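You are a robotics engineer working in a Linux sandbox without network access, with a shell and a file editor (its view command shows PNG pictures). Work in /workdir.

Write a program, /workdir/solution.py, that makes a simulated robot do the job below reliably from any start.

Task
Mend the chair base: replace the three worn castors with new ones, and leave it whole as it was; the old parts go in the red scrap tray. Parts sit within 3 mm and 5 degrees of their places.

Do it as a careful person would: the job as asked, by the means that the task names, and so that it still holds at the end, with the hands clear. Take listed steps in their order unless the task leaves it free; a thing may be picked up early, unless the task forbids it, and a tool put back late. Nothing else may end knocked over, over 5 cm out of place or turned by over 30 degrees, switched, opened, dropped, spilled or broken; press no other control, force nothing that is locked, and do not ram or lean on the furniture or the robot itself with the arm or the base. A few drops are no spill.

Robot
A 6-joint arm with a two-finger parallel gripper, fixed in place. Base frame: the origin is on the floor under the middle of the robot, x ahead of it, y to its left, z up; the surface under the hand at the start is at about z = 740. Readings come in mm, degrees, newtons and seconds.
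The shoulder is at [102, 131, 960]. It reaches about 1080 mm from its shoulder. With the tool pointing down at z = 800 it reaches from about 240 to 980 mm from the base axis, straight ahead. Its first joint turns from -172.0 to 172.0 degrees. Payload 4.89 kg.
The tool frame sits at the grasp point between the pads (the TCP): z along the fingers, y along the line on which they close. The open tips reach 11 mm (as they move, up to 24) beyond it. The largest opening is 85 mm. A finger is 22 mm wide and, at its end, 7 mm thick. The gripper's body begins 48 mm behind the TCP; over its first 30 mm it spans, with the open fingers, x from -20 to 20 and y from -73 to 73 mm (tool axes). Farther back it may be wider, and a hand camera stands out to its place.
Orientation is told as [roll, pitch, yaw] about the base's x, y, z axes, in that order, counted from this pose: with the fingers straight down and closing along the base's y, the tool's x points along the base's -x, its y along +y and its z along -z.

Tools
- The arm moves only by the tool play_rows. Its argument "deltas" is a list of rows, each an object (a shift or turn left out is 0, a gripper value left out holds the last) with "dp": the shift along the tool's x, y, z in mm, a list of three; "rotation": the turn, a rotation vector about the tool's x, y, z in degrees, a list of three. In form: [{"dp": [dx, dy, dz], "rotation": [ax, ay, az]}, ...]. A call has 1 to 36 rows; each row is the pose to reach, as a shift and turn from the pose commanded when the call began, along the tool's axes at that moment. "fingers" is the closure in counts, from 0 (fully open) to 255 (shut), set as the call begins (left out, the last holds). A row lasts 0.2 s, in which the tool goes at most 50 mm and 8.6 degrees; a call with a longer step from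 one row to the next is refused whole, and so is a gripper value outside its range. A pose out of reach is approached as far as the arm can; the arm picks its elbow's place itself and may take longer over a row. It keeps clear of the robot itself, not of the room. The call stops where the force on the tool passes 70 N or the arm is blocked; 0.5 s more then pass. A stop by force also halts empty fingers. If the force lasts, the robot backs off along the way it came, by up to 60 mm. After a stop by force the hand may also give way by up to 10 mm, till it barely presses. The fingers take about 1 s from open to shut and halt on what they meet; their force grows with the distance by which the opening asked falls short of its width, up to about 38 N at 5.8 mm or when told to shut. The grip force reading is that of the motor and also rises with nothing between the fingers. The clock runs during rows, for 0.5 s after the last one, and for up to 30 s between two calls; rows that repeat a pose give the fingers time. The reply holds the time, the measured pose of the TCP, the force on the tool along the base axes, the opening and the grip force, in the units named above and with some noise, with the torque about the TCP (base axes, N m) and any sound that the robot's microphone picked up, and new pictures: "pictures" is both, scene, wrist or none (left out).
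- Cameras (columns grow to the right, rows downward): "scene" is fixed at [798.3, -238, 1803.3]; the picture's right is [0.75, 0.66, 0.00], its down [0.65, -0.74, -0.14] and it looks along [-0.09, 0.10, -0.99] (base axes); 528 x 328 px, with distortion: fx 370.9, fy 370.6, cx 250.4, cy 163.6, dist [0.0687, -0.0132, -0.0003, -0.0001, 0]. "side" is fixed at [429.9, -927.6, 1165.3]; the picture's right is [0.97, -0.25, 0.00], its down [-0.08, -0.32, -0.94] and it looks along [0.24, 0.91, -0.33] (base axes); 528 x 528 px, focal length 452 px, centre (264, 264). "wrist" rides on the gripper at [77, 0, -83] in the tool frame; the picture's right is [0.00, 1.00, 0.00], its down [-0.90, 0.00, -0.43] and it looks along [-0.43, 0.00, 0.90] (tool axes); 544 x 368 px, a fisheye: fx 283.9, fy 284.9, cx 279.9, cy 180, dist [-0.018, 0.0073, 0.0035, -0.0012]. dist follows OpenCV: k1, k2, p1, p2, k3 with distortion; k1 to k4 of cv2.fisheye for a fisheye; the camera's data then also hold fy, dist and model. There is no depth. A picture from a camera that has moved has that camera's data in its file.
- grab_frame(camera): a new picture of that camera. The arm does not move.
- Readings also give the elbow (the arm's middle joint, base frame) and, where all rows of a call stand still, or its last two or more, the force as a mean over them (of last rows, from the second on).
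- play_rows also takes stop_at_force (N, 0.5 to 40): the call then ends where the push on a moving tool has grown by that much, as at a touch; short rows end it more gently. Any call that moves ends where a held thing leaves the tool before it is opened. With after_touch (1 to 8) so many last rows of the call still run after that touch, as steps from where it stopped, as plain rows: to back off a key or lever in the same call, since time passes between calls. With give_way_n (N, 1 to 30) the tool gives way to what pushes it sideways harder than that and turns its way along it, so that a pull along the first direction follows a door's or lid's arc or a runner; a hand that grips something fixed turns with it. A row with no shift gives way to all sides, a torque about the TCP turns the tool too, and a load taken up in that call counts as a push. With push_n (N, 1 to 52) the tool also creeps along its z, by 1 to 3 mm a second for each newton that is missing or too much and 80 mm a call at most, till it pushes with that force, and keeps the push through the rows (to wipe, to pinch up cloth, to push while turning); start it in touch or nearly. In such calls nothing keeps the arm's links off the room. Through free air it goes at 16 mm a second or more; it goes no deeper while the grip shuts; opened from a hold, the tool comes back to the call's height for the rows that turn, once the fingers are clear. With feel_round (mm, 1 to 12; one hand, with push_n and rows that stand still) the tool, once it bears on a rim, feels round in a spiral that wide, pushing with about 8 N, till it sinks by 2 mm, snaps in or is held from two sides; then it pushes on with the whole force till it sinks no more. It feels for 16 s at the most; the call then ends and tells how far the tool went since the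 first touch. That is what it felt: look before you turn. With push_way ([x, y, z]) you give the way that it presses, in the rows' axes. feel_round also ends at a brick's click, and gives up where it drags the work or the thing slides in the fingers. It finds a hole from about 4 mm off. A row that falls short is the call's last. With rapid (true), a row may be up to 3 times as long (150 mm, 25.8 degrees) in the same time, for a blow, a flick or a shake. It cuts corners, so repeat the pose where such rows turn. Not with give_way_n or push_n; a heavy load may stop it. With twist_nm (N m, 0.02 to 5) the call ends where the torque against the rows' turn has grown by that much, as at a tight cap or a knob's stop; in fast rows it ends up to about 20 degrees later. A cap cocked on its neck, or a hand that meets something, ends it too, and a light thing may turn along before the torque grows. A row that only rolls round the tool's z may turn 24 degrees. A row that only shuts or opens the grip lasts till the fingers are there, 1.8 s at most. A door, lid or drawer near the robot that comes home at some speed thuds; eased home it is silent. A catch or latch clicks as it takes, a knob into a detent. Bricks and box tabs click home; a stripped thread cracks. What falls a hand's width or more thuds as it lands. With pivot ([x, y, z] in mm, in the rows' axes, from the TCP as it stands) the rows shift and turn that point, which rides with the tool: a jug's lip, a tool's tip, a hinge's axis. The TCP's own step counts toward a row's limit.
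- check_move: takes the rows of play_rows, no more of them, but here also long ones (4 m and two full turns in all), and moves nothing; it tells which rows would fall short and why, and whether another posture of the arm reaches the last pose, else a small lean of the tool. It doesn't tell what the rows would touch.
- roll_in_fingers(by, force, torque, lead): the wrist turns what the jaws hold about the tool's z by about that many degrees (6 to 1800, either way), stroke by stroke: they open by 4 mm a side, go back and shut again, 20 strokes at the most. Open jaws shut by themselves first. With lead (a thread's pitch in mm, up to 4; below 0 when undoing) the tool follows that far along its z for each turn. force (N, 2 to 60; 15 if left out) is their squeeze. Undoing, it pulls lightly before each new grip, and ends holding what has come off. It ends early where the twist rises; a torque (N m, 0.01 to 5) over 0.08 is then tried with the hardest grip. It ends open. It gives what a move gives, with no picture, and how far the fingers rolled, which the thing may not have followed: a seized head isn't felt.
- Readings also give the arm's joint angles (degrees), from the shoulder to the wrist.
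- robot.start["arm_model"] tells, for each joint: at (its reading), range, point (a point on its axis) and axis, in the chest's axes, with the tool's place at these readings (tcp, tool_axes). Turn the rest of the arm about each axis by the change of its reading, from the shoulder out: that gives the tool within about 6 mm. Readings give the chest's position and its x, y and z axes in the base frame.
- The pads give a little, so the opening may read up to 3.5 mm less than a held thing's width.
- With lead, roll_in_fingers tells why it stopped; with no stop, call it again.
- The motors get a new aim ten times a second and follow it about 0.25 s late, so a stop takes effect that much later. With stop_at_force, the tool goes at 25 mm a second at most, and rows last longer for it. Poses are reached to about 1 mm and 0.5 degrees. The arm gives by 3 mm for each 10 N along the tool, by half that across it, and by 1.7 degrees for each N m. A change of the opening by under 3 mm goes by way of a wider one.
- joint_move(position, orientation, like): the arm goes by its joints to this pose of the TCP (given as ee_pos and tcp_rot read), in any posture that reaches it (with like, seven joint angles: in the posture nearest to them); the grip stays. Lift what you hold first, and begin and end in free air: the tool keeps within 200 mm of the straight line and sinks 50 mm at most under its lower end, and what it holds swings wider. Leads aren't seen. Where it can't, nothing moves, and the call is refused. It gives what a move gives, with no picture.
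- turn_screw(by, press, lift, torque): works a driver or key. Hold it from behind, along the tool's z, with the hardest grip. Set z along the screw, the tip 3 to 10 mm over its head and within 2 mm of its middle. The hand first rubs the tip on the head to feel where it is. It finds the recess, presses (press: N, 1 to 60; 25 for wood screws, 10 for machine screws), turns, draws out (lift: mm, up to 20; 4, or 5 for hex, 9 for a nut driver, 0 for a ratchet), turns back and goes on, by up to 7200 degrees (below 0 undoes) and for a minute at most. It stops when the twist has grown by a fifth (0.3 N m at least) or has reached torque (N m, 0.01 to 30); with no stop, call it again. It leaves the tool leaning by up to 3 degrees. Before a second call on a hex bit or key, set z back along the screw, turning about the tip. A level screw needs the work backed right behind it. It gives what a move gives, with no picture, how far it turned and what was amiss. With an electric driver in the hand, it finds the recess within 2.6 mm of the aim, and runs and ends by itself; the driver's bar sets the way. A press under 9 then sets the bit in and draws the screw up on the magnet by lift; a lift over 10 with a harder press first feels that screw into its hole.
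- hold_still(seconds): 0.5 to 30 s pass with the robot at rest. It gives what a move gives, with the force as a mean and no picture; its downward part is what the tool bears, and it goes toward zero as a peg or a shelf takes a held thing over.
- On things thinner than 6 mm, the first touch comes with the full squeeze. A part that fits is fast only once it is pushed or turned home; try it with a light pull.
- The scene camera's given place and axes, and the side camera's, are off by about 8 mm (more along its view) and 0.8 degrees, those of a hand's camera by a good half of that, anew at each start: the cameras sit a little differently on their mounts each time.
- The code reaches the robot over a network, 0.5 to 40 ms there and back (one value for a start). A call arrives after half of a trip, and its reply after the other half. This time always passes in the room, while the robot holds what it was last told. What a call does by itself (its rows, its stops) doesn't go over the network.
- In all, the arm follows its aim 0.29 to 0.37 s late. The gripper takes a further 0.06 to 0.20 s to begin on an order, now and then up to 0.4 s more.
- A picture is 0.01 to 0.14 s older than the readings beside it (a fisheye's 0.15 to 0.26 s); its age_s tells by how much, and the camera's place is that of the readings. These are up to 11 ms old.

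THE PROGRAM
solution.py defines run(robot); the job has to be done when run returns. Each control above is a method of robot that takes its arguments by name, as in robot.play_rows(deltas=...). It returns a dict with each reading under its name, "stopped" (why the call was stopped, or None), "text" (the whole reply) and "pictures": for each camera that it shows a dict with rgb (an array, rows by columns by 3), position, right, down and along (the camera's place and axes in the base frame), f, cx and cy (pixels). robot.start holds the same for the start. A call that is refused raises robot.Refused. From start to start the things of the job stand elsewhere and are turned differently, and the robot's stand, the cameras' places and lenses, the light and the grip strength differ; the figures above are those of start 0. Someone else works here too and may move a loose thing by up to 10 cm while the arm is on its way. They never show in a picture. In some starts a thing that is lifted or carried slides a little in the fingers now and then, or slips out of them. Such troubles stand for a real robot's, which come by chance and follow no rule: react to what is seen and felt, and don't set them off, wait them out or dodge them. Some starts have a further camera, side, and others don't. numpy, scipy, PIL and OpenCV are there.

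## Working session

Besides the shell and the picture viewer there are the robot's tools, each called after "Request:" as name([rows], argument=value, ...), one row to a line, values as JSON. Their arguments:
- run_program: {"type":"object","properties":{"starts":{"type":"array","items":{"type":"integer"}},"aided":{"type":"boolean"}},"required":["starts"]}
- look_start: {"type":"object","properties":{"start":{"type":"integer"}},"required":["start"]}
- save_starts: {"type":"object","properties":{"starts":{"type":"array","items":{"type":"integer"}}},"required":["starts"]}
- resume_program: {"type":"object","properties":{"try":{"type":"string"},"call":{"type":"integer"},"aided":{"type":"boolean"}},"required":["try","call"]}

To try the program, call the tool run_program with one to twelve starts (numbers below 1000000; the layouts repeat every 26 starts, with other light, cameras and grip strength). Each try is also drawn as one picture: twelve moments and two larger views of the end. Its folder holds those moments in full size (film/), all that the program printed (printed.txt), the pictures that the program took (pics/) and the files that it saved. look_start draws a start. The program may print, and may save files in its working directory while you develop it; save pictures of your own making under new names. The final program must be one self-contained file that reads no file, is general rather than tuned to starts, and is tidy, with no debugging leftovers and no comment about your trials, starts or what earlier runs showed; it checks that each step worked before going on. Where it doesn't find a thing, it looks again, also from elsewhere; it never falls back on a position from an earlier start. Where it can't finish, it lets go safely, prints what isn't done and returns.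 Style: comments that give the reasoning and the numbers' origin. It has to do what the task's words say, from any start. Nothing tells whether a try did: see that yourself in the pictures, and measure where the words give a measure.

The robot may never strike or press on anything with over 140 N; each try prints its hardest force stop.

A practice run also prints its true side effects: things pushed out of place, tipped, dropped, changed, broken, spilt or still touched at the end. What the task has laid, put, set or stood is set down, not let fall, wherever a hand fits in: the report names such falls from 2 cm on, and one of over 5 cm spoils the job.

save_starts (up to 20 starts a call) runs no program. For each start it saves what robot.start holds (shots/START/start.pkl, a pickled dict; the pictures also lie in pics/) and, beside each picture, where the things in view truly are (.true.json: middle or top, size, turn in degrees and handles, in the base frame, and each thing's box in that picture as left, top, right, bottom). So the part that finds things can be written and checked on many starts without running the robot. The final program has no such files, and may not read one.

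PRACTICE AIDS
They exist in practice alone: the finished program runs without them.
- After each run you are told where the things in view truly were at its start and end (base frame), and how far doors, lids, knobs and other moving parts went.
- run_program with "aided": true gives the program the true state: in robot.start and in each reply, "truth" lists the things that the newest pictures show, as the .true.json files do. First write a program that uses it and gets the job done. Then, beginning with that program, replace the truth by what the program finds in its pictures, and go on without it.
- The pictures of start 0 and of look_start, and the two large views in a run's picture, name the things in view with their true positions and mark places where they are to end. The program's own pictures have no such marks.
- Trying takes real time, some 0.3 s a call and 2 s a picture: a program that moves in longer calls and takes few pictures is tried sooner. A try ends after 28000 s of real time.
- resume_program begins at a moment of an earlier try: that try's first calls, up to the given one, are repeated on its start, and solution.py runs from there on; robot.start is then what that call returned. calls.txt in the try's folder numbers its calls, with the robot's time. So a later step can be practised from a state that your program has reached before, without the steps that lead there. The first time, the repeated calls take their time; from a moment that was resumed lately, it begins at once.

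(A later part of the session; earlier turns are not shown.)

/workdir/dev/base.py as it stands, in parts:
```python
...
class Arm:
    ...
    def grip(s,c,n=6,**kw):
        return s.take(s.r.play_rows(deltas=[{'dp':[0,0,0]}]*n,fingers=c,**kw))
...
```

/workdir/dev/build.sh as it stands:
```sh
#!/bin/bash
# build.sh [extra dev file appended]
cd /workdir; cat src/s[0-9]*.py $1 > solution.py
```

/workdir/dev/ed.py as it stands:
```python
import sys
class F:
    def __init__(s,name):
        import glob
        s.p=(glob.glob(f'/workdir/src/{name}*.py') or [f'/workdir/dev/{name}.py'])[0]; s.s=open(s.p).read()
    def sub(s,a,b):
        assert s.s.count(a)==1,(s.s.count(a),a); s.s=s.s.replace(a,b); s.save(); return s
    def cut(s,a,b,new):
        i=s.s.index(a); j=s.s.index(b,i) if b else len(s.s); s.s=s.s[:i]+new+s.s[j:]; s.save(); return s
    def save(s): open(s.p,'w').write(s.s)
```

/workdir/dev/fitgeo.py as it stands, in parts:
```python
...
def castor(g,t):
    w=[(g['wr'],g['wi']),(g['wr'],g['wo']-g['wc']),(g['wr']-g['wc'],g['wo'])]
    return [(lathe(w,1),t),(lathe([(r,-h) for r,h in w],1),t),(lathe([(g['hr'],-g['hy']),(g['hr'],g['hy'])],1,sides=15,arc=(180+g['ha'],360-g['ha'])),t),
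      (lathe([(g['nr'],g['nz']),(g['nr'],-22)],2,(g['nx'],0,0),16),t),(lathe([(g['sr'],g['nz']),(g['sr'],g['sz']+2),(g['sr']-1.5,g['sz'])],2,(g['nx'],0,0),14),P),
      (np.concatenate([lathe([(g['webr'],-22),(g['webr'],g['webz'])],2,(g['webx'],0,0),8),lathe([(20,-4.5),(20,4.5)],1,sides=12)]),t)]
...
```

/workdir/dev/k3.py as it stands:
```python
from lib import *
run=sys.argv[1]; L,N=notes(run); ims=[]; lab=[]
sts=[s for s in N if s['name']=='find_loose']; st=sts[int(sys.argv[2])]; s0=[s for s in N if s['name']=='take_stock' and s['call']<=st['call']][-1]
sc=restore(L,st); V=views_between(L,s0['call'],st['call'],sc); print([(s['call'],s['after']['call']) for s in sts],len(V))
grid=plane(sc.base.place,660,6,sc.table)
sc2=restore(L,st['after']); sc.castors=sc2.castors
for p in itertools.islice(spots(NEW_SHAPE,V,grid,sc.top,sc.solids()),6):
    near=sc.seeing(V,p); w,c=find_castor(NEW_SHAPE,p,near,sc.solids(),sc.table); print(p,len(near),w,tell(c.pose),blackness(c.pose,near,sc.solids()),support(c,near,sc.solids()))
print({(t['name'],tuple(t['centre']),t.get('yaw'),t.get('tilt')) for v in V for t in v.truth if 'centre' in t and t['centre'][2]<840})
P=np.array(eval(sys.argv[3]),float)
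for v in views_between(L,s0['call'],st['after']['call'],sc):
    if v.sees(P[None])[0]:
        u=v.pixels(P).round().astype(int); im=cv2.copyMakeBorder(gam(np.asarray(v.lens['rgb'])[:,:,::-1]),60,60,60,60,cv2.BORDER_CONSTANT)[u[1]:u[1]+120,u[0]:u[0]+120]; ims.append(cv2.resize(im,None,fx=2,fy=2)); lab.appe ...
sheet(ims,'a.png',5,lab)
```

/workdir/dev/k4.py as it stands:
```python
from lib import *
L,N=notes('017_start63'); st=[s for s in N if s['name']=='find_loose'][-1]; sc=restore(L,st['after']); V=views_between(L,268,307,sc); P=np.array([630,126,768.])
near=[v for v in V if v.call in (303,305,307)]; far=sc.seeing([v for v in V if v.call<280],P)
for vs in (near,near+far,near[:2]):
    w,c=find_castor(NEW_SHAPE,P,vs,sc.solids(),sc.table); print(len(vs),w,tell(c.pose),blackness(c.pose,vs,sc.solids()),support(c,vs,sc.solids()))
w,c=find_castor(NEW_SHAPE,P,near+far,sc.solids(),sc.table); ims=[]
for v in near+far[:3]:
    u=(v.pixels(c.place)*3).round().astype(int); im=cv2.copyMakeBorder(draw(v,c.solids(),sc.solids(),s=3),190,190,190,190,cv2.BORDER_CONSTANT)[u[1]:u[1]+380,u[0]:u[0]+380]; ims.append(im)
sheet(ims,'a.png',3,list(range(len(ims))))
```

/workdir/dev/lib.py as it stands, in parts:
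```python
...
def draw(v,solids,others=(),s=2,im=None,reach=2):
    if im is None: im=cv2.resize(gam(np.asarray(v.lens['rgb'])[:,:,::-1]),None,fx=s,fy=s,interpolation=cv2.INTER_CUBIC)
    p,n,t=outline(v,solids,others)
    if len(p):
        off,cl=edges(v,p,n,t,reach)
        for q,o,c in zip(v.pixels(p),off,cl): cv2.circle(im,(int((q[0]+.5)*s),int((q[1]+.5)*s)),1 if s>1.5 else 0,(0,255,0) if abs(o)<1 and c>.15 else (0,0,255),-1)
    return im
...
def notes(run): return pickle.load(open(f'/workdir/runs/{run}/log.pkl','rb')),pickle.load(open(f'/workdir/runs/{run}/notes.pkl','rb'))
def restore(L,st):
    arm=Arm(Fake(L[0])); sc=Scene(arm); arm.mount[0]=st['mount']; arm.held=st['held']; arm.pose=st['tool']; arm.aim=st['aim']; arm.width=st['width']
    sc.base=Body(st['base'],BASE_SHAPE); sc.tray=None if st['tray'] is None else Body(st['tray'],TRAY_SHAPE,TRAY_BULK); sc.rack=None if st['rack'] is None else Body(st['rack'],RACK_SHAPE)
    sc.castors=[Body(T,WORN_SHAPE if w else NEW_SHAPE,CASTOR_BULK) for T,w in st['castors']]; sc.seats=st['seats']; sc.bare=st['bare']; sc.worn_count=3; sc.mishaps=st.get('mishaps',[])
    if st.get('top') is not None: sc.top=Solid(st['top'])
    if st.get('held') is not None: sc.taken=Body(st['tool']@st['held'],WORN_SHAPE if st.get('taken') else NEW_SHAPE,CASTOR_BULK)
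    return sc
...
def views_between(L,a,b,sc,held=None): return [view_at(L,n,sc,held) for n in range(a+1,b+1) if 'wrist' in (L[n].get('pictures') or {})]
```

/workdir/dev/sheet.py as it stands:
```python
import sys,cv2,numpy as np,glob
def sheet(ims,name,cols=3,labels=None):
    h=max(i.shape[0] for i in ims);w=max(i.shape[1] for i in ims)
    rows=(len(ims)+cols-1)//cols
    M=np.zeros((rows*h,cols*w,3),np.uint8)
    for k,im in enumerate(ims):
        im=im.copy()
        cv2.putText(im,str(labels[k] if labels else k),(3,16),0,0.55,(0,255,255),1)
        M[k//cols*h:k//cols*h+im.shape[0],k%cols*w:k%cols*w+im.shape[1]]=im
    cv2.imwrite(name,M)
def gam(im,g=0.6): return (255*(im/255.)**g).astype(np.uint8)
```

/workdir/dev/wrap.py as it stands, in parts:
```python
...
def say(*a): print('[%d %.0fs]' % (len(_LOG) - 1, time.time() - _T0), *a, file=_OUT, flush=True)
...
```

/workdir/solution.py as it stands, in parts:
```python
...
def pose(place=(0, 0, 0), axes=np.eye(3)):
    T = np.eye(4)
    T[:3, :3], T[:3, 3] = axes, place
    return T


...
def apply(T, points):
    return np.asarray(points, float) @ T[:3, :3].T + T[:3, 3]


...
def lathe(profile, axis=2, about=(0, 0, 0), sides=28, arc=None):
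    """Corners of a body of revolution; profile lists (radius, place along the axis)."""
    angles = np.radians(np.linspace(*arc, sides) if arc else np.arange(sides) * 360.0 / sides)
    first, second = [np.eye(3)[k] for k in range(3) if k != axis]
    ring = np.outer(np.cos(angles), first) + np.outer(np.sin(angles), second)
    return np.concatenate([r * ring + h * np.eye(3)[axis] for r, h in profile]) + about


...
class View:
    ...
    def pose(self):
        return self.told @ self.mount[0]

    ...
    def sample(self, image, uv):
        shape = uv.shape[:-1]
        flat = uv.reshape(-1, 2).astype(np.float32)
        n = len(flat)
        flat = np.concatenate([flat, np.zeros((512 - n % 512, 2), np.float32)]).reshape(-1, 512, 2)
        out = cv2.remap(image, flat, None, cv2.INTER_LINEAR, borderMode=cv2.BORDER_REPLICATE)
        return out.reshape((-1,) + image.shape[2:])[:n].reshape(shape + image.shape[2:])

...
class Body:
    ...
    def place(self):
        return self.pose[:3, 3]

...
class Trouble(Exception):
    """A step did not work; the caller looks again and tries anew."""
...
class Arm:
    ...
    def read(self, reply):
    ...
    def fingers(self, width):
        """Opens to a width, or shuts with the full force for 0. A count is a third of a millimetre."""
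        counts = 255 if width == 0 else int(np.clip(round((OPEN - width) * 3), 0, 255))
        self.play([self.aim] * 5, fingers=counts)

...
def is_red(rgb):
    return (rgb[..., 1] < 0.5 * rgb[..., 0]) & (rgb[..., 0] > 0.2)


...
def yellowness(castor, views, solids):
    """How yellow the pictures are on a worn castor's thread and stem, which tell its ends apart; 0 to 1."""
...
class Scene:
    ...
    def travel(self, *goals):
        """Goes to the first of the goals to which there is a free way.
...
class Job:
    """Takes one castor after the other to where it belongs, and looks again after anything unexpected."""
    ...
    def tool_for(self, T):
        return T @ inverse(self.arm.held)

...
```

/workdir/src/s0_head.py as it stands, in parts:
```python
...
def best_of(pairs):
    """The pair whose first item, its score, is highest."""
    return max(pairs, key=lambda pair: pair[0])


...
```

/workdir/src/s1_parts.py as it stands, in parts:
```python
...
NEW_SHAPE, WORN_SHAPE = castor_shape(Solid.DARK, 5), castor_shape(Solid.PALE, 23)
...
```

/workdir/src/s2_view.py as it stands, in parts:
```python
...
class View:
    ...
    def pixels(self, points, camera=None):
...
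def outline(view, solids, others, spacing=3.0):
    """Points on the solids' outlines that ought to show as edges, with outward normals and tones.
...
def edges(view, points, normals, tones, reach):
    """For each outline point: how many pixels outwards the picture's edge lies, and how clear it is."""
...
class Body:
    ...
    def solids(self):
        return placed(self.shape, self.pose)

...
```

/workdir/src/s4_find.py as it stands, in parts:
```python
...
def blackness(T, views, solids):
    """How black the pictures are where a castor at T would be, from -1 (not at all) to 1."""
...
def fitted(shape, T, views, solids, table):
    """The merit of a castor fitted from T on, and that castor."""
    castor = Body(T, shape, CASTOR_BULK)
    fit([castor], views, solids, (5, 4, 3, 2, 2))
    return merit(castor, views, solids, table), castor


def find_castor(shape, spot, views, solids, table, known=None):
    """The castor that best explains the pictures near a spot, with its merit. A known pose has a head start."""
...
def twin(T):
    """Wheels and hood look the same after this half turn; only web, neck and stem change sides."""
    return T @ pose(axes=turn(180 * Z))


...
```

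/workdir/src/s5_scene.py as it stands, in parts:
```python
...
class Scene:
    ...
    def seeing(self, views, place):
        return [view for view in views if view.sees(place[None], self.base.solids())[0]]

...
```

View /workdir/dev/a.png

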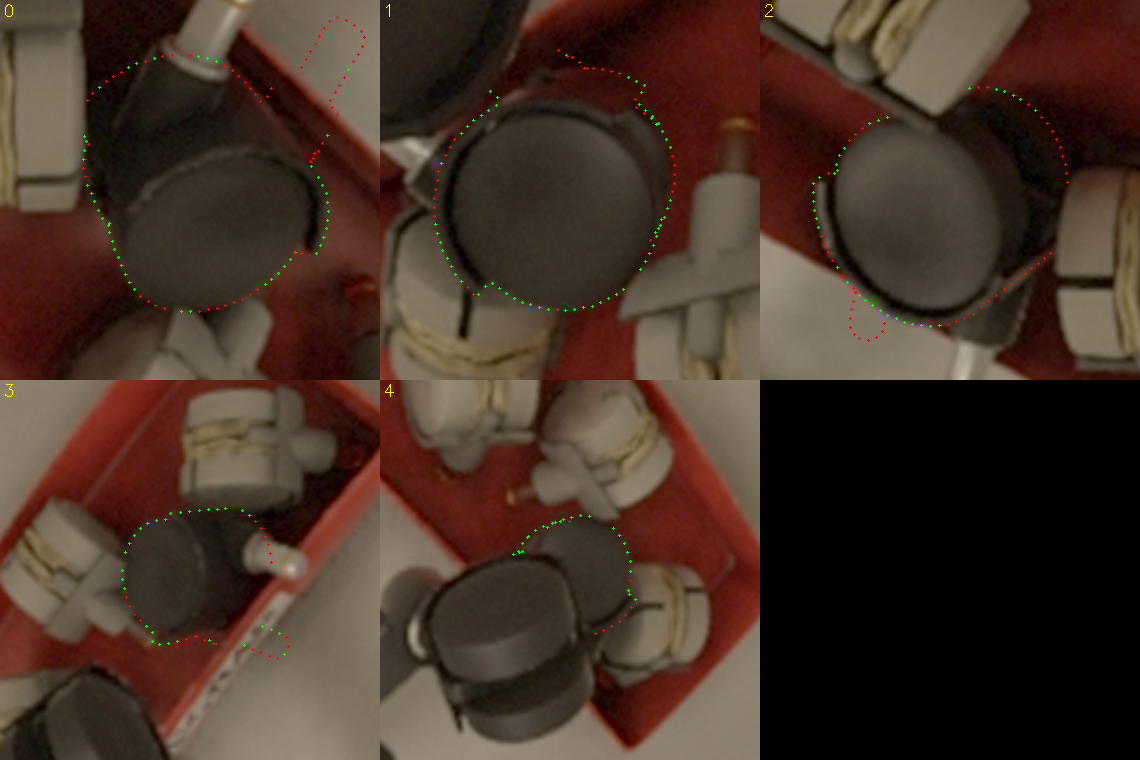

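```bash
cd /workdir/dev && export OMP_NUM_THREADS=1 OPENBLAS_NUM_THREADS=1; cat > /tmp/e.py <<'E'
from ed import F
F('s4').sub('''        # A fit may have stuck halfway, so the best one is begun once more.
        found.append(fitted(shape, best_of(found)[1].pose, views, solids, table))
''','''        # A fit may have stuck halfway or have the stem on the wrong side, so the best one is begun once more.
        T = best_of(found)[1].pose
        found += [fitted(shape, start, views, solids, table) for start in (T, twin(T))]
''')
E
PYTHONPATH=. python3 /tmp/e.py; python3 k4.py; python3 k3.py 017_start63 -1 636,114,781;  python3 k4.py >/dev/null; ls; cat h7.py | head -30
```

```text
3 0.4558729612559295 [634.3 112.7 780.2] yaw 39 tilt 104.5 lean -65 0.1160949248084818 (np.float64(0.5215088158686816), 302)
5 0.6254469537485243 [635.5 113.1 780.9] yaw 44 tilt 107.5 lean -65 0.22228620661342183 (np.float64(0.6254469537485243), 404)
2 0.3379255576162837 [637.9 116.4 782.1] yaw 58 tilt 111.3 lean -64 -0.0020042435155799955 (np.float64(0.48483306127870524), 224)
[(19, 32), (235, 235), (247, 247), (279, 291), (301, 307)] 16
[630.41 126.38 768.24] 11 0.44932845492167495 [637.1 115.4 781.8] yaw -127 tilt 109.8 lean 65 0.37149933 (np.float64(0.44932845492167495), 738)
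[672.41 138.38 768.24] 10 0.2324406280744511 [634.8 130.5 778.4] yaw -5 tilt 93.8 lean 2 0.4222036 (np.float64(0.2324406280744511), 765)
{('worn castor', (682.0, 156.0, 766.0), -29.0, 42), ('castor rack', (432.0, -327.0, 754.0), 2.0, 0), ('worn castor', (527.0, 108.0, 766.0), -25.0, 42), ('castor', (636.0, 114.0, 781.0), 43.0, 108), ('red scrap tray', (588.0, 139.0, 765.0), 20.0, 0), ('worn castor', (577.0, 155.0, 766.0), -74.0, 44)}
a.png
a5.png
a9.png
b.png
base.py
build.sh
c1.py
c2.py
cal0.npy
cal0.py
d0.pkl
d1.pkl
d1.py
d2.py
d3.py
d4.py
drops.pkl
ed.py
fitgeo.py
fitgeo2.py
g1.py
g2.py
geo.pkl
geo0.py
geo2.pkl
gt.pkl
h0.pkl
h1.pkl
h1.py
h2.py
h3.py
h4.py
h5.py
h6.py
h7.py
held.pkl
k1.py
k2.pkl
k2.py
k3.py
k4.py
l0
l1
lib.py
m1.py
m2.py
m_scene0.png
m_scene1.png
m_side0.png
m_wrist0.png
mont.py
o1.py
o2.py
o3.py
o4.py
o5.py
o6.py
o7.py
p1.py
p2.py
p3.py
p4.py
p5.py
p6.py
q1.py
q2.py
q3.py
rec.py
rect.py
s1.py
sheet.py
t_collect.py
t_drop.py
t_survey.py
top.py
tr.sh
tt.py
w1.py
w10.py
w2.py
w3.py
w4.py
w5.py
w6.py
w7.py
w8.py
w9.py
wrap.py
from h5 import *
if __name__=='__main__':
    part=int(sys.argv[1]); out={}
    for k,d in enumerate(D):
        if k%2!=part: continue
        v,o,c=case(d); was=centred(d); out[k]=[]
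        for T in (was,twin(was)):
            m,c=find_held(WORN_SHAPE if d['worn'] else NEAR_SHAPE,T,v,d['tool'],o); out[k].append((m,stem_merit(c,[v],o),c.pose))
    pickle.dump(out,open(f'h{part}.pkl','wb'))
```

View /workdir/dev/a.png

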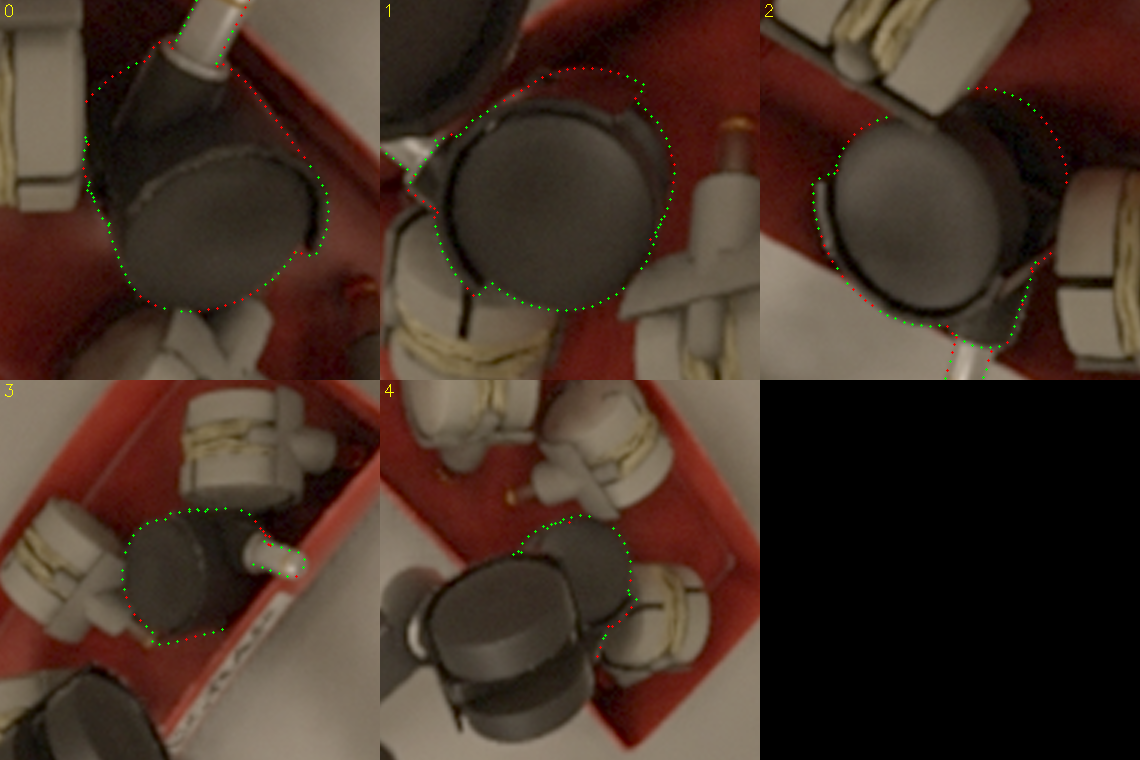

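```bash
cd /workdir/dev && export OMP_NUM_THREADS=1 OPENBLAS_NUM_THREADS=1; cat > k5.py <<'E'
from lib import *
L,N=notes('017_start63'); st=[s for s in N if s['name']=='find_loose'][-1]; sc=restore(L,st['after']); V=views_between(L,268,307,sc); P=np.array([630,126,768.])
near=[v for v in V if v.call in (303,305,307)]; far=sc.seeing([v for v in V if v.call<280],P)
w,c=find_castor(NEW_SHAPE,P,near+far,sc.solids(),sc.table); ims=[]
for v in [v for v in V if v.call in (281,283,285,287,289,291,303,305,307)]:
    p,n,t=outline(v,c.solids(),sc.solids()); off,cl=edges(v,p,n,t,2.2); g=np.exp(-.5*(off/1.2)**2)
    print(v.call,len(p),'clear %.2f'%np.minimum(cl*1.5,1).mean(),'x3 %.2f'%np.minimum(cl*3,1).mean(),'sup %.2f %.2f'%((np.minimum(cl*1.5,1)*g).mean(),(np.minimum(cl*3,1)*g).mean()),'none %.2f'%(cl==0).mean(),'off %.2f'%np.median(off[cl>.1]),'black %.2f'%blackness(c.pose,[v],sc.solids()))
    u=(v.pixels(c.place)*2).round().astype(int); b=np.dstack([np.clip(v.bright/v.level*200,0,255).astype(np.uint8)]*3); im=draw(v,c.solids(),sc.solids(),s=2,im=cv2.resize(b,None,fx=2,fy=2))
    ims.append(cv2.copyMakeBorder(im,130,130,130,130,cv2.BORDER_CONSTANT)[u[1]:u[1]+260,u[0]:u[0]+260])
sheet(ims,'a.png',5,list(range(len(ims))))
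E
python3 k5.py
```

```text
281 94 clear 0.72 x3 0.77 sup 0.58 0.63 none 0.18 off -0.16 black 0.40
283 103 clear 0.68 x3 0.81 sup 0.56 0.64 none 0.13 off 0.13 black 0.49
285 69 clear 0.68 x3 0.77 sup 0.50 0.56 none 0.19 off -0.13 black 0.07
287 109 clear 0.69 x3 0.75 sup 0.48 0.53 none 0.23 off 0.27 black 0.42
289 109 clear 0.70 x3 0.79 sup 0.54 0.61 none 0.17 off -0.05 black 0.38
291 86 clear 0.80 x3 0.86 sup 0.67 0.71 none 0.13 off 0.10 black 0.50
303 113 clear 0.68 x3 0.72 sup 0.55 0.58 none 0.26 off -0.02 black 0.44
305 103 clear 0.78 x3 0.83 sup 0.67 0.71 none 0.16 off -0.22 black -0.49
307 96 clear 0.80 x3 0.86 sup 0.60 0.65 none 0.11 off -0.14 black 0.37
```

View /workdir/dev/a.png

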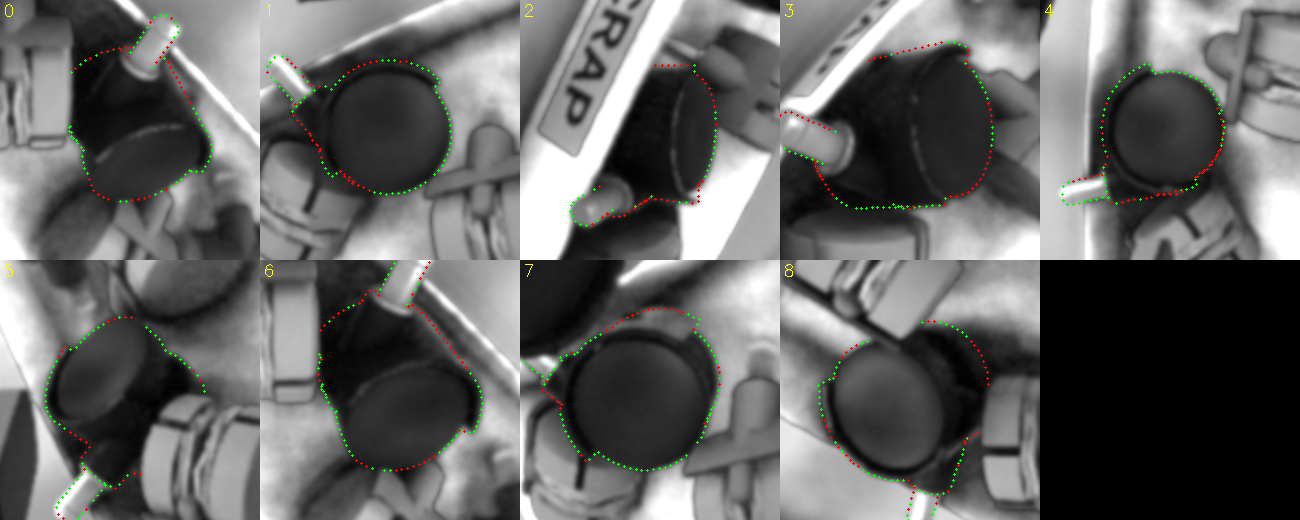

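```bash
cd /workdir/dev && export OMP_NUM_THREADS=1 OPENBLAS_NUM_THREADS=1; cat > /tmp/e.py <<'E'
from ed import F
F('s4').sub('''        colour *= 0.8 + 0.3 * yellowness(castor, views, solids)
''','''        colour *= 0.8 + 0.3 * yellowness(castor, views, solids)
    else:
        # In the tray about half of the ground round it is red, and shade takes a fifth off a black outline.
        ring = castor.place + lathe([(45, 0)], sides=12)
        colour *= 1 + 0.5 * np.mean([is_red(v.sample(v.rgb, v.pixels(ring)) / v.white) for v in views])
''')
E
PYTHONPATH=. python3 /tmp/e.py; python3 k4.py; cat > drop_tray.py <<'E'

_deliver = Job.deliver
def _dev_deliver(self, target, way_in):
    sc = self.scene
    if not sc.taken.worn and not getattr(self, 'dropped', 0):
        self.dropped = 1
        rng = np.random.default_rng(int(abs(sc.tray.place[0] * 1000)))
        for _ in range(50):
            p = apply(sc.tray.pose, (rng.uniform(-110, 110), rng.uniform(-35, 35), rng.uniform(125, 160)))
            try: sc.travel(self.tool_for(pose(p, target[:3, :3]))); break
            except Trouble: continue
        self.arm.held = None; self.arm.fingers(min(self.grip.width + 20, 85)); say('DEV DROP at', p); raise Trouble('dev drop')
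    return _deliver(self, target, way_in)
Job.deliver = _dev_deliver
E
cd .. && dev/build.sh "dev/wrap.py dev/drop_tray.py" && python3 -c "import ast;ast.parse(open('solution.py').read())"
```

```text
3 0.5128570814129207 [634.3 112.7 780.2] yaw 39 tilt 104.5 lean -65 0.1160949248084818 (np.float64(0.5215088158686816), 302)
5 0.6932037070712812 [635.5 113.1 780.9] yaw 44 tilt 107.5 lean -65 0.22228620661342183 (np.float64(0.6254469537485243), 404)
2 0.5022681191215574 [635.2 113.8 780.7] yaw 44 tilt 105.5 lean -63 -0.003057167266167485 (np.float64(0.630333770620378), 207)
```

Request:
run_program(starts=[64,65,66,67,68,69,70,71,72,73,74,82], aided=true)

```text
start 64: the program ran to its end; ended at 978 s after 317 calls; force stops 0; side effects: none; picture: runs/018_start64/film.png
truly, at the start (base frame, mm): castor middle [434.0, -288.0, 763.0], turned 171.0 degrees; castor middle [736.0, -289.0, 762.0], turned 3.0 degrees; castor middle [899.0, -208.0, 862.0], turned -90.0 degrees; castor middle [899.0, 74.0, 862.0], turned -90.0 degrees; castor middle [524.0, -332.0, 781.0], turned -161.0 degrees; worn castor middle [465.0, -67.0, 862.0], turned -90.0 degrees; worn castor middle [631.0, -295.0, 862.0], turned -90.0 degrees; worn castor middle [631.0, 161.0, 862.0], turned -90.0 degrees; scrap tray top [553.0, 163.0, 744.0], turned -77.0 degrees; castor rack middle [548.0, -218.0, 754.0], turned 8.0 degrees
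truly, at the end (base frame, mm): castor middle [434.0, -288.0, 763.0], turned 171.0 degrees; castor middle [631.0, 161.0, 862.0], turned -90.0 degrees; castor middle [899.0, -208.0, 862.0], turned -90.0 degrees; castor middle [899.0, 74.0, 862.0], turned -90.0 degrees; castor middle [756.0, 130.0, 769.0], turned -63.0 degrees; worn castor middle [538.0, 246.0, 766.0], turned -167.0 degrees; worn castor middle [536.0, 159.0, 766.0], turned -112.0 degrees; worn castor middle [569.0, 79.0, 766.0], turned -167.0 degrees; red scrap tray middle [553.0, 163.0, 765.0], turned -77.0 degrees
Looking again: dev drop.
Looking again: a move ended 34 mm short.
Looking again: a move ended 51 mm short.
Looking again: a move ended 51 mm short.
Looking again: a move ended 51 mm short.
Looking again: a move ended 50 mm short.
Looking again: a move ended 51 mm short.
Looking again: a move ended 51 mm short.
Looking again: a move ended 50 mm short.
Looking again: a move ended 50 mm short.
Looking again: a move ended 51 mm short.
Looking again: a move ended 51 mm short.
Looking again: a move ended 51 mm short.
Looking again: a move ended 51 mm short.
Looking again: a move ended 52 mm short.
Not done: 2 of the five sockets lack a sound castor that sits well.

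start 65: the program ran to its end; ended at 1093 s after 369 calls; force stops 0; side effects: none; picture: runs/018_start65/film.png
truly, at the start (base frame, mm): castor middle [826.0, -183.0, 762.0], turned 135.0 degrees; castor middle [587.0, -229.0, 778.0], turned -4.0 degrees; castor middle [899.0, -308.0, 862.0], turned -90.0 degrees; castor middle [899.0, -26.0, 862.0], turned -90.0 degrees; castor middle [455.0, -457.0, 784.0], turned -129.0 degrees; worn castor middle [465.0, -167.0, 862.0], turned -90.0 degrees; worn castor middle [631.0, -395.0, 862.0], turned -90.0 degrees; worn castor middle [631.0, 61.0, 862.0], turned -90.0 degrees; scrap tray top [622.0, 131.0, 744.0], turned 90.0 degrees; castor rack middle [493.0, -428.0, 754.0], turned -1.0 degrees
truly, at the end (base frame, mm): castor middle [631.0, 61.0, 862.0], turned -90.0 degrees; castor middle [465.0, -167.0, 862.0], turned -89.0 degrees; castor middle [899.0, -308.0, 862.0], turned -90.0 degrees; castor middle [899.0, -26.0, 862.0], turned -90.0 degrees; castor middle [631.0, -395.0, 862.0], turned -90.0 degrees; worn castor middle [634.0, 148.0, 766.0], turned -180.0 degrees; worn castor middle [616.0, 201.0, 766.0], turned -111.0 degrees; worn castor middle [608.0, 83.0, 766.0], turned -22.0 degrees; scrap tray top [622.0, 131.0, 744.0], turned 90.0 degrees; castor rack middle [493.0, -428.0, 754.0], turned -1.0 degrees
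Looking again: dev drop.
Looking again: a move was cut short: stopped in row 10: the force on the tool changed by as much as was asked; the commanded pose now lies on the row's line, as far along as the tool got.
Done: the base has five sound castors, and the three worn ones lie in the scrap tray.

start 66: the program ran to its end; ended at 1190 s after 378 calls; force stops 0; side effects: none; picture: runs/018_start66/film.png
truly, at the start (base frame, mm): castor middle [570.0, -446.0, 762.0], turned 71.0 degrees; castor middle [498.0, -516.0, 764.0], turned -73.0 degrees; castor middle [749.0, -358.0, 862.0], turned -90.0 degrees; castor middle [749.0, -76.0, 862.0], turned -90.0 degrees; castor middle [415.0, -302.0, 773.0], turned -33.0 degrees; worn castor middle [315.0, -217.0, 862.0], turned -90.0 degrees; worn castor middle [481.0, -445.0, 862.0], turned -90.0 degrees; worn castor middle [481.0, 11.0, 862.0], turned -90.0 degrees; scrap tray top [424.0, 28.0, 744.0], turned -136.0 degrees; red scrap tray middle [424.0, 28.0, 765.0], turned -136.0 degrees
truly, at the end (base frame, mm): castor middle [413.0, 32.0, 767.0], turned -17.0 degrees; castor middle [481.0, 11.0, 862.0], turned -90.0 degrees; castor middle [749.0, -358.0, 862.0], turned -90.0 degrees; castor middle [749.0, -76.0, 862.0], turned -90.0 degrees; castor middle [481.0, -445.0, 862.0], turned -90.0 degrees; worn castor middle [492.0, 70.0, 766.0], turned -83.0 degrees; worn castor middle [359.0, -49.0, 766.0], turned -122.0 degrees; worn castor middle [374.0, 11.0, 768.0], turned -47.0 degrees; scrap tray top [424.0, 28.0, 744.0], turned -136.0 degrees; castor rack middle [350.0, -460.0, 754.0], turned 0.0 degrees
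Looking again: dev drop.
Looking again: no way was found to move a castor.
Looking again: no way was found to move a castor.
Looking again: no way was found to move a castor.
Looking again: no way was found to move a castor.
Looking again: no way was found to move a castor.
Looking again: no way was found to move a castor.
Looking again: no way was found to move a castor.
Not done: 1 of the five sockets lack a sound castor that sits well.

start 67: the program ran to its end; ended at 1473 s after 402 calls; force stops 0; side effects: none; picture: runs/018_start67/film.png
truly, at the start (base frame, mm): castor middle [758.0, -405.0, 778.0], turned -105.0 degrees; castor middle [487.0, -206.0, 781.0], turned 122.0 degrees; castor middle [799.0, -208.0, 862.0], turned -90.0 degrees; castor middle [799.0, 74.0, 862.0], turned -90.0 degrees; castor middle [352.0, -337.0, 762.0], turned 69.0 degrees; worn castor middle [365.0, -67.0, 862.0], turned -90.0 degrees; worn castor middle [531.0, -295.0, 862.0], turned -90.0 degrees; worn castor middle [531.0, 161.0, 862.0], turned -90.0 degrees; scrap tray top [516.0, 227.0, 744.0], turned 22.0 degrees; red scrap tray middle [516.0, 227.0, 765.0], turned 22.0 degrees
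truly, at the end (base frame, mm): castor middle [365.0, -67.0, 862.0], turned -90.0 degrees; castor middle [548.0, 181.0, 767.0], turned -61.0 degrees; castor middle [799.0, -208.0, 862.0], turned -90.0 degrees; castor middle [799.0, 74.0, 862.0], turned -90.0 degrees; castor middle [531.0, -295.0, 862.0], turned -91.0 degrees; worn castor middle [585.0, 244.0, 766.0], turned -89.0 degrees; worn castor middle [473.0, 107.0, 766.0], turned -99.0 degrees; worn castor middle [498.0, 170.0, 766.0], turned -65.0 degrees; scrap tray top [524.0, 179.0, 744.0], turned 39.0 degrees; castor rack middle [473.0, -329.0, 754.0], turned -9.0 degrees
Looking again: dev drop.
Looking again: a castor did not come free.
Looking again: no way was found to move a castor.
Looking again: no way was found to move a castor.
Looking again: no way was found to move a castor.
Looking again: no way was found to move a castor.
Not done: 1 of the five sockets lack a sound castor that sits well.

start 68: the program ran to its end; ended at 1025 s after 310 calls; force stops 0; side effects: none; picture: runs/018_start68/film.png
truly, at the start (base frame, mm): castor middle [600.0, -442.0, 762.0], turned 164.0 degrees; castor middle [631.0, -245.0, 773.0], turned 82.0 degrees; castor middle [799.0, -258.0, 862.0], turned -90.0 degrees; castor middle [799.0, 24.0, 862.0], turned -90.0 degrees; castor middle [409.0, -335.0, 781.0], turned 2.0 degrees; worn castor middle [365.0, -117.0, 862.0], turned -90.0 degrees; worn castor middle [531.0, -345.0, 862.0], turned -90.0 degrees; worn castor middle [531.0, 111.0, 862.0], turned -90.0 degrees; scrap tray top [613.0, 73.0, 744.0], turned -3.0 degrees; red scrap tray middle [613.0, 73.0, 765.0], turned -3.0 degrees
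truly, at the end (base frame, mm): castor middle [531.0, -345.0, 862.0], turned -90.0 degrees; castor middle [531.0, 111.0, 862.0], turned -90.0 degrees; castor middle [799.0, -258.0, 862.0], turned -90.0 degrees; castor middle [799.0, 24.0, 862.0], turned -90.0 degrees; castor middle [624.0, 82.0, 775.0], turned -54.0 degrees; worn castor middle [665.0, 45.0, 766.0], turned 74.0 degrees; worn castor middle [567.0, 66.0, 766.0], turned 176.0 degrees; worn castor middle [712.0, 83.0, 766.0], turned -63.0 degrees; scrap tray top [613.0, 73.0, 744.0], turned -3.0 degrees; castor rack middle [373.0, -291.0, 754.0], turned 1.0 degrees
Looking again: dev drop.
Looking again: no way was found to move a castor.
Looking again: no way was found to move a castor.
Looking again: no way was found to move a castor.
Looking again: no way was found to move a castor.
Not done: 1 of the five sockets lack a sound castor that sits well.

start 69: the program ran to its end; ended at 1611 s after 477 calls; force stops 0; side effects: none; picture: runs/018_start69/film.png
truly, at the start (base frame, mm): castor middle [766.0, -336.0, 764.0], turned 93.0 degrees; castor middle [649.0, -335.0, 762.0], turned 177.0 degrees; castor middle [849.0, -258.0, 862.0], turned -90.0 degrees; castor middle [849.0, 24.0, 862.0], turned -90.0 degrees; castor middle [588.0, -402.0, 773.0], turned 114.0 degrees; worn castor middle [415.0, -117.0, 862.0], turned -90.0 degrees; worn castor middle [581.0, -345.0, 862.0], turned -90.0 degrees; worn castor middle [581.0, 111.0, 862.0], turned -90.0 degrees; scrap tray top [704.0, 67.0, 744.0], turned 150.0 degrees; castor rack middle [450.0, -360.0, 754.0], turned 0.0 degrees
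truly, at the end (base frame, mm): castor middle [581.0, 111.0, 862.0], turned -89.0 degrees; castor middle [697.0, -51.0, 763.0], turned -6.0 degrees; castor middle [849.0, -258.0, 862.0], turned -90.0 degrees; castor middle [849.0, 24.0, 862.0], turned -90.0 degrees; castor middle [581.0, -345.0, 862.0], turned -91.0 degrees; worn castor middle [769.0, 17.0, 766.0], turned -86.0 degrees; worn castor middle [677.0, 71.0, 766.0], turned -175.0 degrees; worn castor middle [633.0, 114.0, 766.0], turned -120.0 degrees; scrap tray top [704.0, 68.0, 744.0], turned 150.0 degrees; castor rack middle [450.0, -360.0, 754.0], turned 0.0 degrees
Looking again: dev drop.
Looking again: no way was found to move a castor.
Looking again: a castor slipped out of the fingers.
Looking again: a castor is not where it was expected.
Looking again: a castor is not where it was expected.
Looking again: a castor is not where it was expected.
Looking again: a castor is not where it was expected.
Looking again: a castor is not where it was expected.
Looking again: no way was found to move a castor.
Looking again: a castor is not where it was expected.
Looking again: no way was found to move a castor.
Looking again: a castor is not where it was expected.
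Looking again: a castor is not where it was expected.
Looking again: no way was found to move a castor.
Not done: 1 of the five sockets lack a sound castor that sits well.

start 70: the program ran to its end; ended at 784 s after 280 calls; force stops 0; side effects: none; picture: runs/018_start70/film.png
truly, at the start (base frame, mm): castor middle [743.0, -276.0, 778.0], turned -9.0 degrees; castor middle [896.0, -39.0, 762.0], turned 139.0 degrees; castor middle [849.0, -158.0, 862.0], turned -90.0 degrees; castor middle [849.0, 124.0, 862.0], turned -90.0 degrees; castor middle [531.0, -123.0, 780.0], turned -18.0 degrees; worn castor middle [415.0, -17.0, 862.0], turned -90.0 degrees; worn castor middle [581.0, -245.0, 862.0], turned -90.0 degrees; worn castor middle [581.0, 211.0, 862.0], turned -90.0 degrees; scrap tray top [612.0, 285.0, 744.0], turned -66.0 degrees; red scrap tray middle [612.0, 285.0, 765.0], turned -66.0 degrees; castor rack middle [482.0, -169.0, 754.0], turned 4.0 degrees
truly, at the end (base frame, mm): castor middle [581.0, 211.0, 862.0], turned -89.0 degrees; castor middle [415.0, -17.0, 862.0], turned -90.0 degrees; castor middle [849.0, -158.0, 862.0], turned -90.0 degrees; castor middle [849.0, 124.0, 862.0], turned -90.0 degrees; castor middle [581.0, -245.0, 862.0], turned -90.0 degrees; worn castor middle [580.0, 373.0, 766.0], turned -173.0 degrees; worn castor middle [589.0, 311.0, 766.0], turned -87.0 degrees; worn castor middle [667.0, 209.0, 768.0], turned -151.0 degrees; scrap tray top [612.0, 285.0, 744.0], turned -66.0 degrees; castor rack middle [482.0, -169.0, 754.0], turned 4.0 degrees
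Looking again: dev drop.
Done: the base has five sound castors, and the three worn ones lie in the scrap tray.

start 71: the program ran to its end; ended at 834 s after 288 calls; force stops 0; side effects: none; picture: runs/018_start71/film.png
truly, at the start (base frame, mm): castor middle [717.0, -133.0, 762.0], turned -29.0 degrees; castor middle [686.0, -350.0, 778.0], turned 8.0 degrees; castor middle [749.0, -208.0, 862.0], turned -90.0 degrees; castor middle [749.0, 74.0, 862.0], turned -90.0 degrees; castor middle [311.0, -166.0, 781.0], turned 90.0 degrees; worn castor middle [315.0, -67.0, 862.0], turned -90.0 degrees; worn castor middle [481.0, -295.0, 862.0], turned -90.0 degrees; worn castor middle [481.0, 161.0, 862.0], turned -90.0 degrees; scrap tray top [601.0, 201.0, 744.0], turned 104.0 degrees; castor rack middle [333.0, -288.0, 754.0], turned 4.0 degrees
truly, at the end (base frame, mm): castor middle [315.0, -67.0, 862.0], turned -90.0 degrees; castor middle [481.0, 161.0, 862.0], turned -89.0 degrees; castor middle [749.0, -208.0, 862.0], turned -90.0 degrees; castor middle [749.0, 74.0, 862.0], turned -90.0 degrees; castor middle [481.0, -295.0, 862.0], turned -90.0 degrees; worn castor middle [634.0, 110.0, 768.0], turned 104.0 degrees; worn castor middle [570.0, 274.0, 766.0], turned 127.0 degrees; worn castor middle [600.0, 198.0, 766.0], turned -162.0 degrees; scrap tray top [601.0, 201.0, 744.0], turned 104.0 degrees; castor rack middle [333.0, -288.0, 754.0], turned 4.0 degrees
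Looking again: dev drop.
Done: the base has five sound castors, and the three worn ones lie in the scrap tray.

start 72: the program ran to its end; ended at 900 s after 283 calls; force stops 0; side effects: none; picture: runs/018_start72/film.png
truly, at the start (base frame, mm): castor middle [396.0, 291.0, 762.0], turned 153.0 degrees; castor middle [603.0, 63.0, 763.0], turned 22.0 degrees; castor middle [748.0, 383.0, 862.0], turned -45.0 degrees; castor middle [548.0, 582.0, 862.0], turned -45.0 degrees; castor middle [614.0, -67.0, 764.0], turned -120.0 degrees; worn castor middle [341.0, 175.0, 862.0], turned -45.0 degrees; worn castor middle [619.0, 131.0, 862.0], turned -45.0 degrees; worn castor middle [297.0, 454.0, 862.0], turned -45.0 degrees; scrap tray top [206.0, 441.0, 744.0], turned 0.0 degrees; red scrap tray middle [206.0, 441.0, 765.0], turned 0.0 degrees
truly, at the end (base frame, mm): castor middle [219.0, 422.0, 782.0], turned -26.0 degrees; castor middle [620.0, 131.0, 862.0], turned -45.0 degrees; castor middle [748.0, 383.0, 862.0], turned -45.0 degrees; castor middle [548.0, 582.0, 862.0], turned -45.0 degrees; castor middle [341.0, 175.0, 862.0], turned -45.0 degrees; worn castor middle [185.0, 465.0, 766.0], turned -93.0 degrees; worn castor middle [132.0, 428.0, 766.0], turned -22.0 degrees; worn castor middle [285.0, 422.0, 766.0], turned -14.0 degrees; scrap tray top [206.0, 440.0, 744.0], turned 0.0 degrees; castor rack middle [497.0, 54.0, 754.0], turned 42.0 degrees
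Looking again: dev drop.
Looking again: no way was found to move a castor.
Looking again: no way was found to move a castor.
Looking again: no way was found to move a castor.
Looking again: no way was found to move a castor.
Not done: 1 of the five sockets lack a sound castor that sits well.

start 73: the program ran to its end; ended at 1193 s after 395 calls; force stops 0; side effects: none; picture: runs/018_start73/film.png
truly, at the start (base frame, mm): castor middle [274.0, -677.0, 762.0], turned 11.0 degrees; castor middle [302.0, -798.0, 762.0], turned -135.0 degrees; castor middle [418.0, -783.0, 862.0], turned -135.0 degrees; castor middle [617.0, -584.0, 862.0], turned -135.0 degrees; castor middle [60.0, -613.0, 784.0], turned -67.0 degrees; worn castor middle [211.0, -376.0, 862.0], turned -135.0 degrees; worn castor middle [166.0, -655.0, 862.0], turned -135.0 degrees; worn castor middle [489.0, -332.0, 862.0], turned -135.0 degrees; scrap tray top [499.0, -290.0, 744.0], turned -58.0 degrees; red scrap tray middle [499.0, -290.0, 765.0], turned -58.0 degrees
truly, at the end (base frame, mm): castor middle [489.0, -332.0, 862.0], turned -135.0 degrees; castor middle [211.0, -376.0, 862.0], turned -135.0 degrees; castor middle [418.0, -783.0, 862.0], turned -135.0 degrees; castor middle [617.0, -584.0, 862.0], turned -135.0 degrees; castor middle [166.0, -655.0, 862.0], turned -135.0 degrees; worn castor middle [532.0, -352.0, 766.0], turned 167.0 degrees; worn castor middle [435.0, -248.0, 766.0], turned 116.0 degrees; worn castor middle [504.0, -287.0, 766.0], turned -148.0 degrees; scrap tray top [502.0, -289.0, 744.0], turned -57.0 degrees; castor rack middle [55.0, -575.0, 754.0], turned -45.0 degrees
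Looking again: dev drop.
Looking again: a castor slipped out of the fingers.
Done: the base has five sound castors, and the three worn ones lie in the scrap tray.

start 74: the program ran to its end; ended at 151 s after 38 calls; force stops 0; side effects: none; picture: runs/018_start74/film.png
truly, at the start (base frame, mm): castor middle [693.0, -322.0, 773.0], turned 77.0 degrees; castor middle [617.0, -458.0, 762.0], turned -73.0 degrees; castor middle [799.0, -308.0, 862.0], turned -90.0 degrees; castor middle [799.0, -26.0, 862.0], turned -90.0 degrees; castor middle [487.0, -309.0, 762.0], turned 163.0 degrees; worn castor middle [365.0, -167.0, 862.0], turned -90.0 degrees; worn castor middle [531.0, -395.0, 862.0], turned -90.0 degrees; worn castor middle [531.0, 61.0, 862.0], turned -90.0 degrees; scrap tray top [586.0, 35.0, 744.0], turned -173.0 degrees; red scrap tray middle [586.0, 35.0, 765.0], turned -173.0 degrees
truly, at the end (base frame, mm): castor middle [693.0, -322.0, 773.0], turned 77.0 degrees; castor middle [617.0, -458.0, 762.0], turned -73.0 degrees; castor middle [799.0, -308.0, 862.0], turned -90.0 degrees; castor middle [799.0, -26.0, 862.0], turned -90.0 degrees; castor middle [487.0, -309.0, 762.0], turned 163.0 degrees; worn castor middle [365.0, -167.0, 862.0], turned -90.0 degrees; worn castor middle [531.0, -395.0, 862.0], turned -90.0 degrees; worn castor middle [506.0, 9.0, 766.0], turned 1.0 degrees; scrap tray top [584.0, 35.0, 744.0], turned -173.0 degrees; red scrap tray middle [584.0, 35.0, 765.0], turned -173.0 degrees
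Looking again: no way was found to move a castor.
Looking again: there is no free way.
Looking again: there is no free way.
Looking again: there is no free way.
Looking again: there is no free way.
Looking again: there is no free way.
Looking again: there is no free way.
Looking again: there is no free way.
Looking again: there is no free way.
Looking again: there is no free way.
Looking again: there is no free way.
Looking again: there is no free way.
Looking again: there is no free way.
Looking again: there is no free way.
Looking again: there is no free way.
Not done: 3 of the five sockets lack a sound castor that sits well.
Not done: 3 of the three worn castors are not in the scrap tray.

start 82: the program ran to its end; ended at 690 s after 233 calls; force stops 0; side effects: none; picture: runs/018_start82/film.png
truly, at the start (base frame, mm): castor middle [644.0, -465.0, 762.0], turned -30.0 degrees; castor middle [545.0, -353.0, 762.0], turned 10.0 degrees; castor middle [849.0, -358.0, 862.0], turned -90.0 degrees; castor middle [849.0, -76.0, 862.0], turned -90.0 degrees; castor middle [563.0, -557.0, 762.0], turned -15.0 degrees; worn castor middle [415.0, -217.0, 862.0], turned -90.0 degrees; worn castor middle [581.0, -445.0, 862.0], turned -90.0 degrees; worn castor middle [581.0, 11.0, 862.0], turned -90.0 degrees; scrap tray top [610.0, 102.0, 744.0], turned 172.0 degrees; castor rack middle [448.0, -460.0, 754.0], turned 0.0 degrees
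truly, at the end (base frame, mm): castor middle [581.0, 11.0, 862.0], turned -90.0 degrees; castor middle [415.0, -217.0, 862.0], turned -90.0 degrees; castor middle [849.0, -358.0, 862.0], turned -90.0 degrees; castor middle [849.0, -76.0, 862.0], turned -90.0 degrees; castor middle [581.0, -445.0, 862.0], turned -90.0 degrees; worn castor middle [677.0, 85.0, 766.0], turned -143.0 degrees; worn castor middle [531.0, 102.0, 766.0], turned -166.0 degrees; worn castor middle [600.0, 94.0, 766.0], turned -99.0 degrees; scrap tray top [610.0, 102.0, 744.0], turned 172.0 degrees; castor rack middle [448.0, -460.0, 754.0], turned 0.0 degrees
Looking again: dev drop.
Done: the base has five sound castors, and the three worn ones lie in the scrap tray.
```

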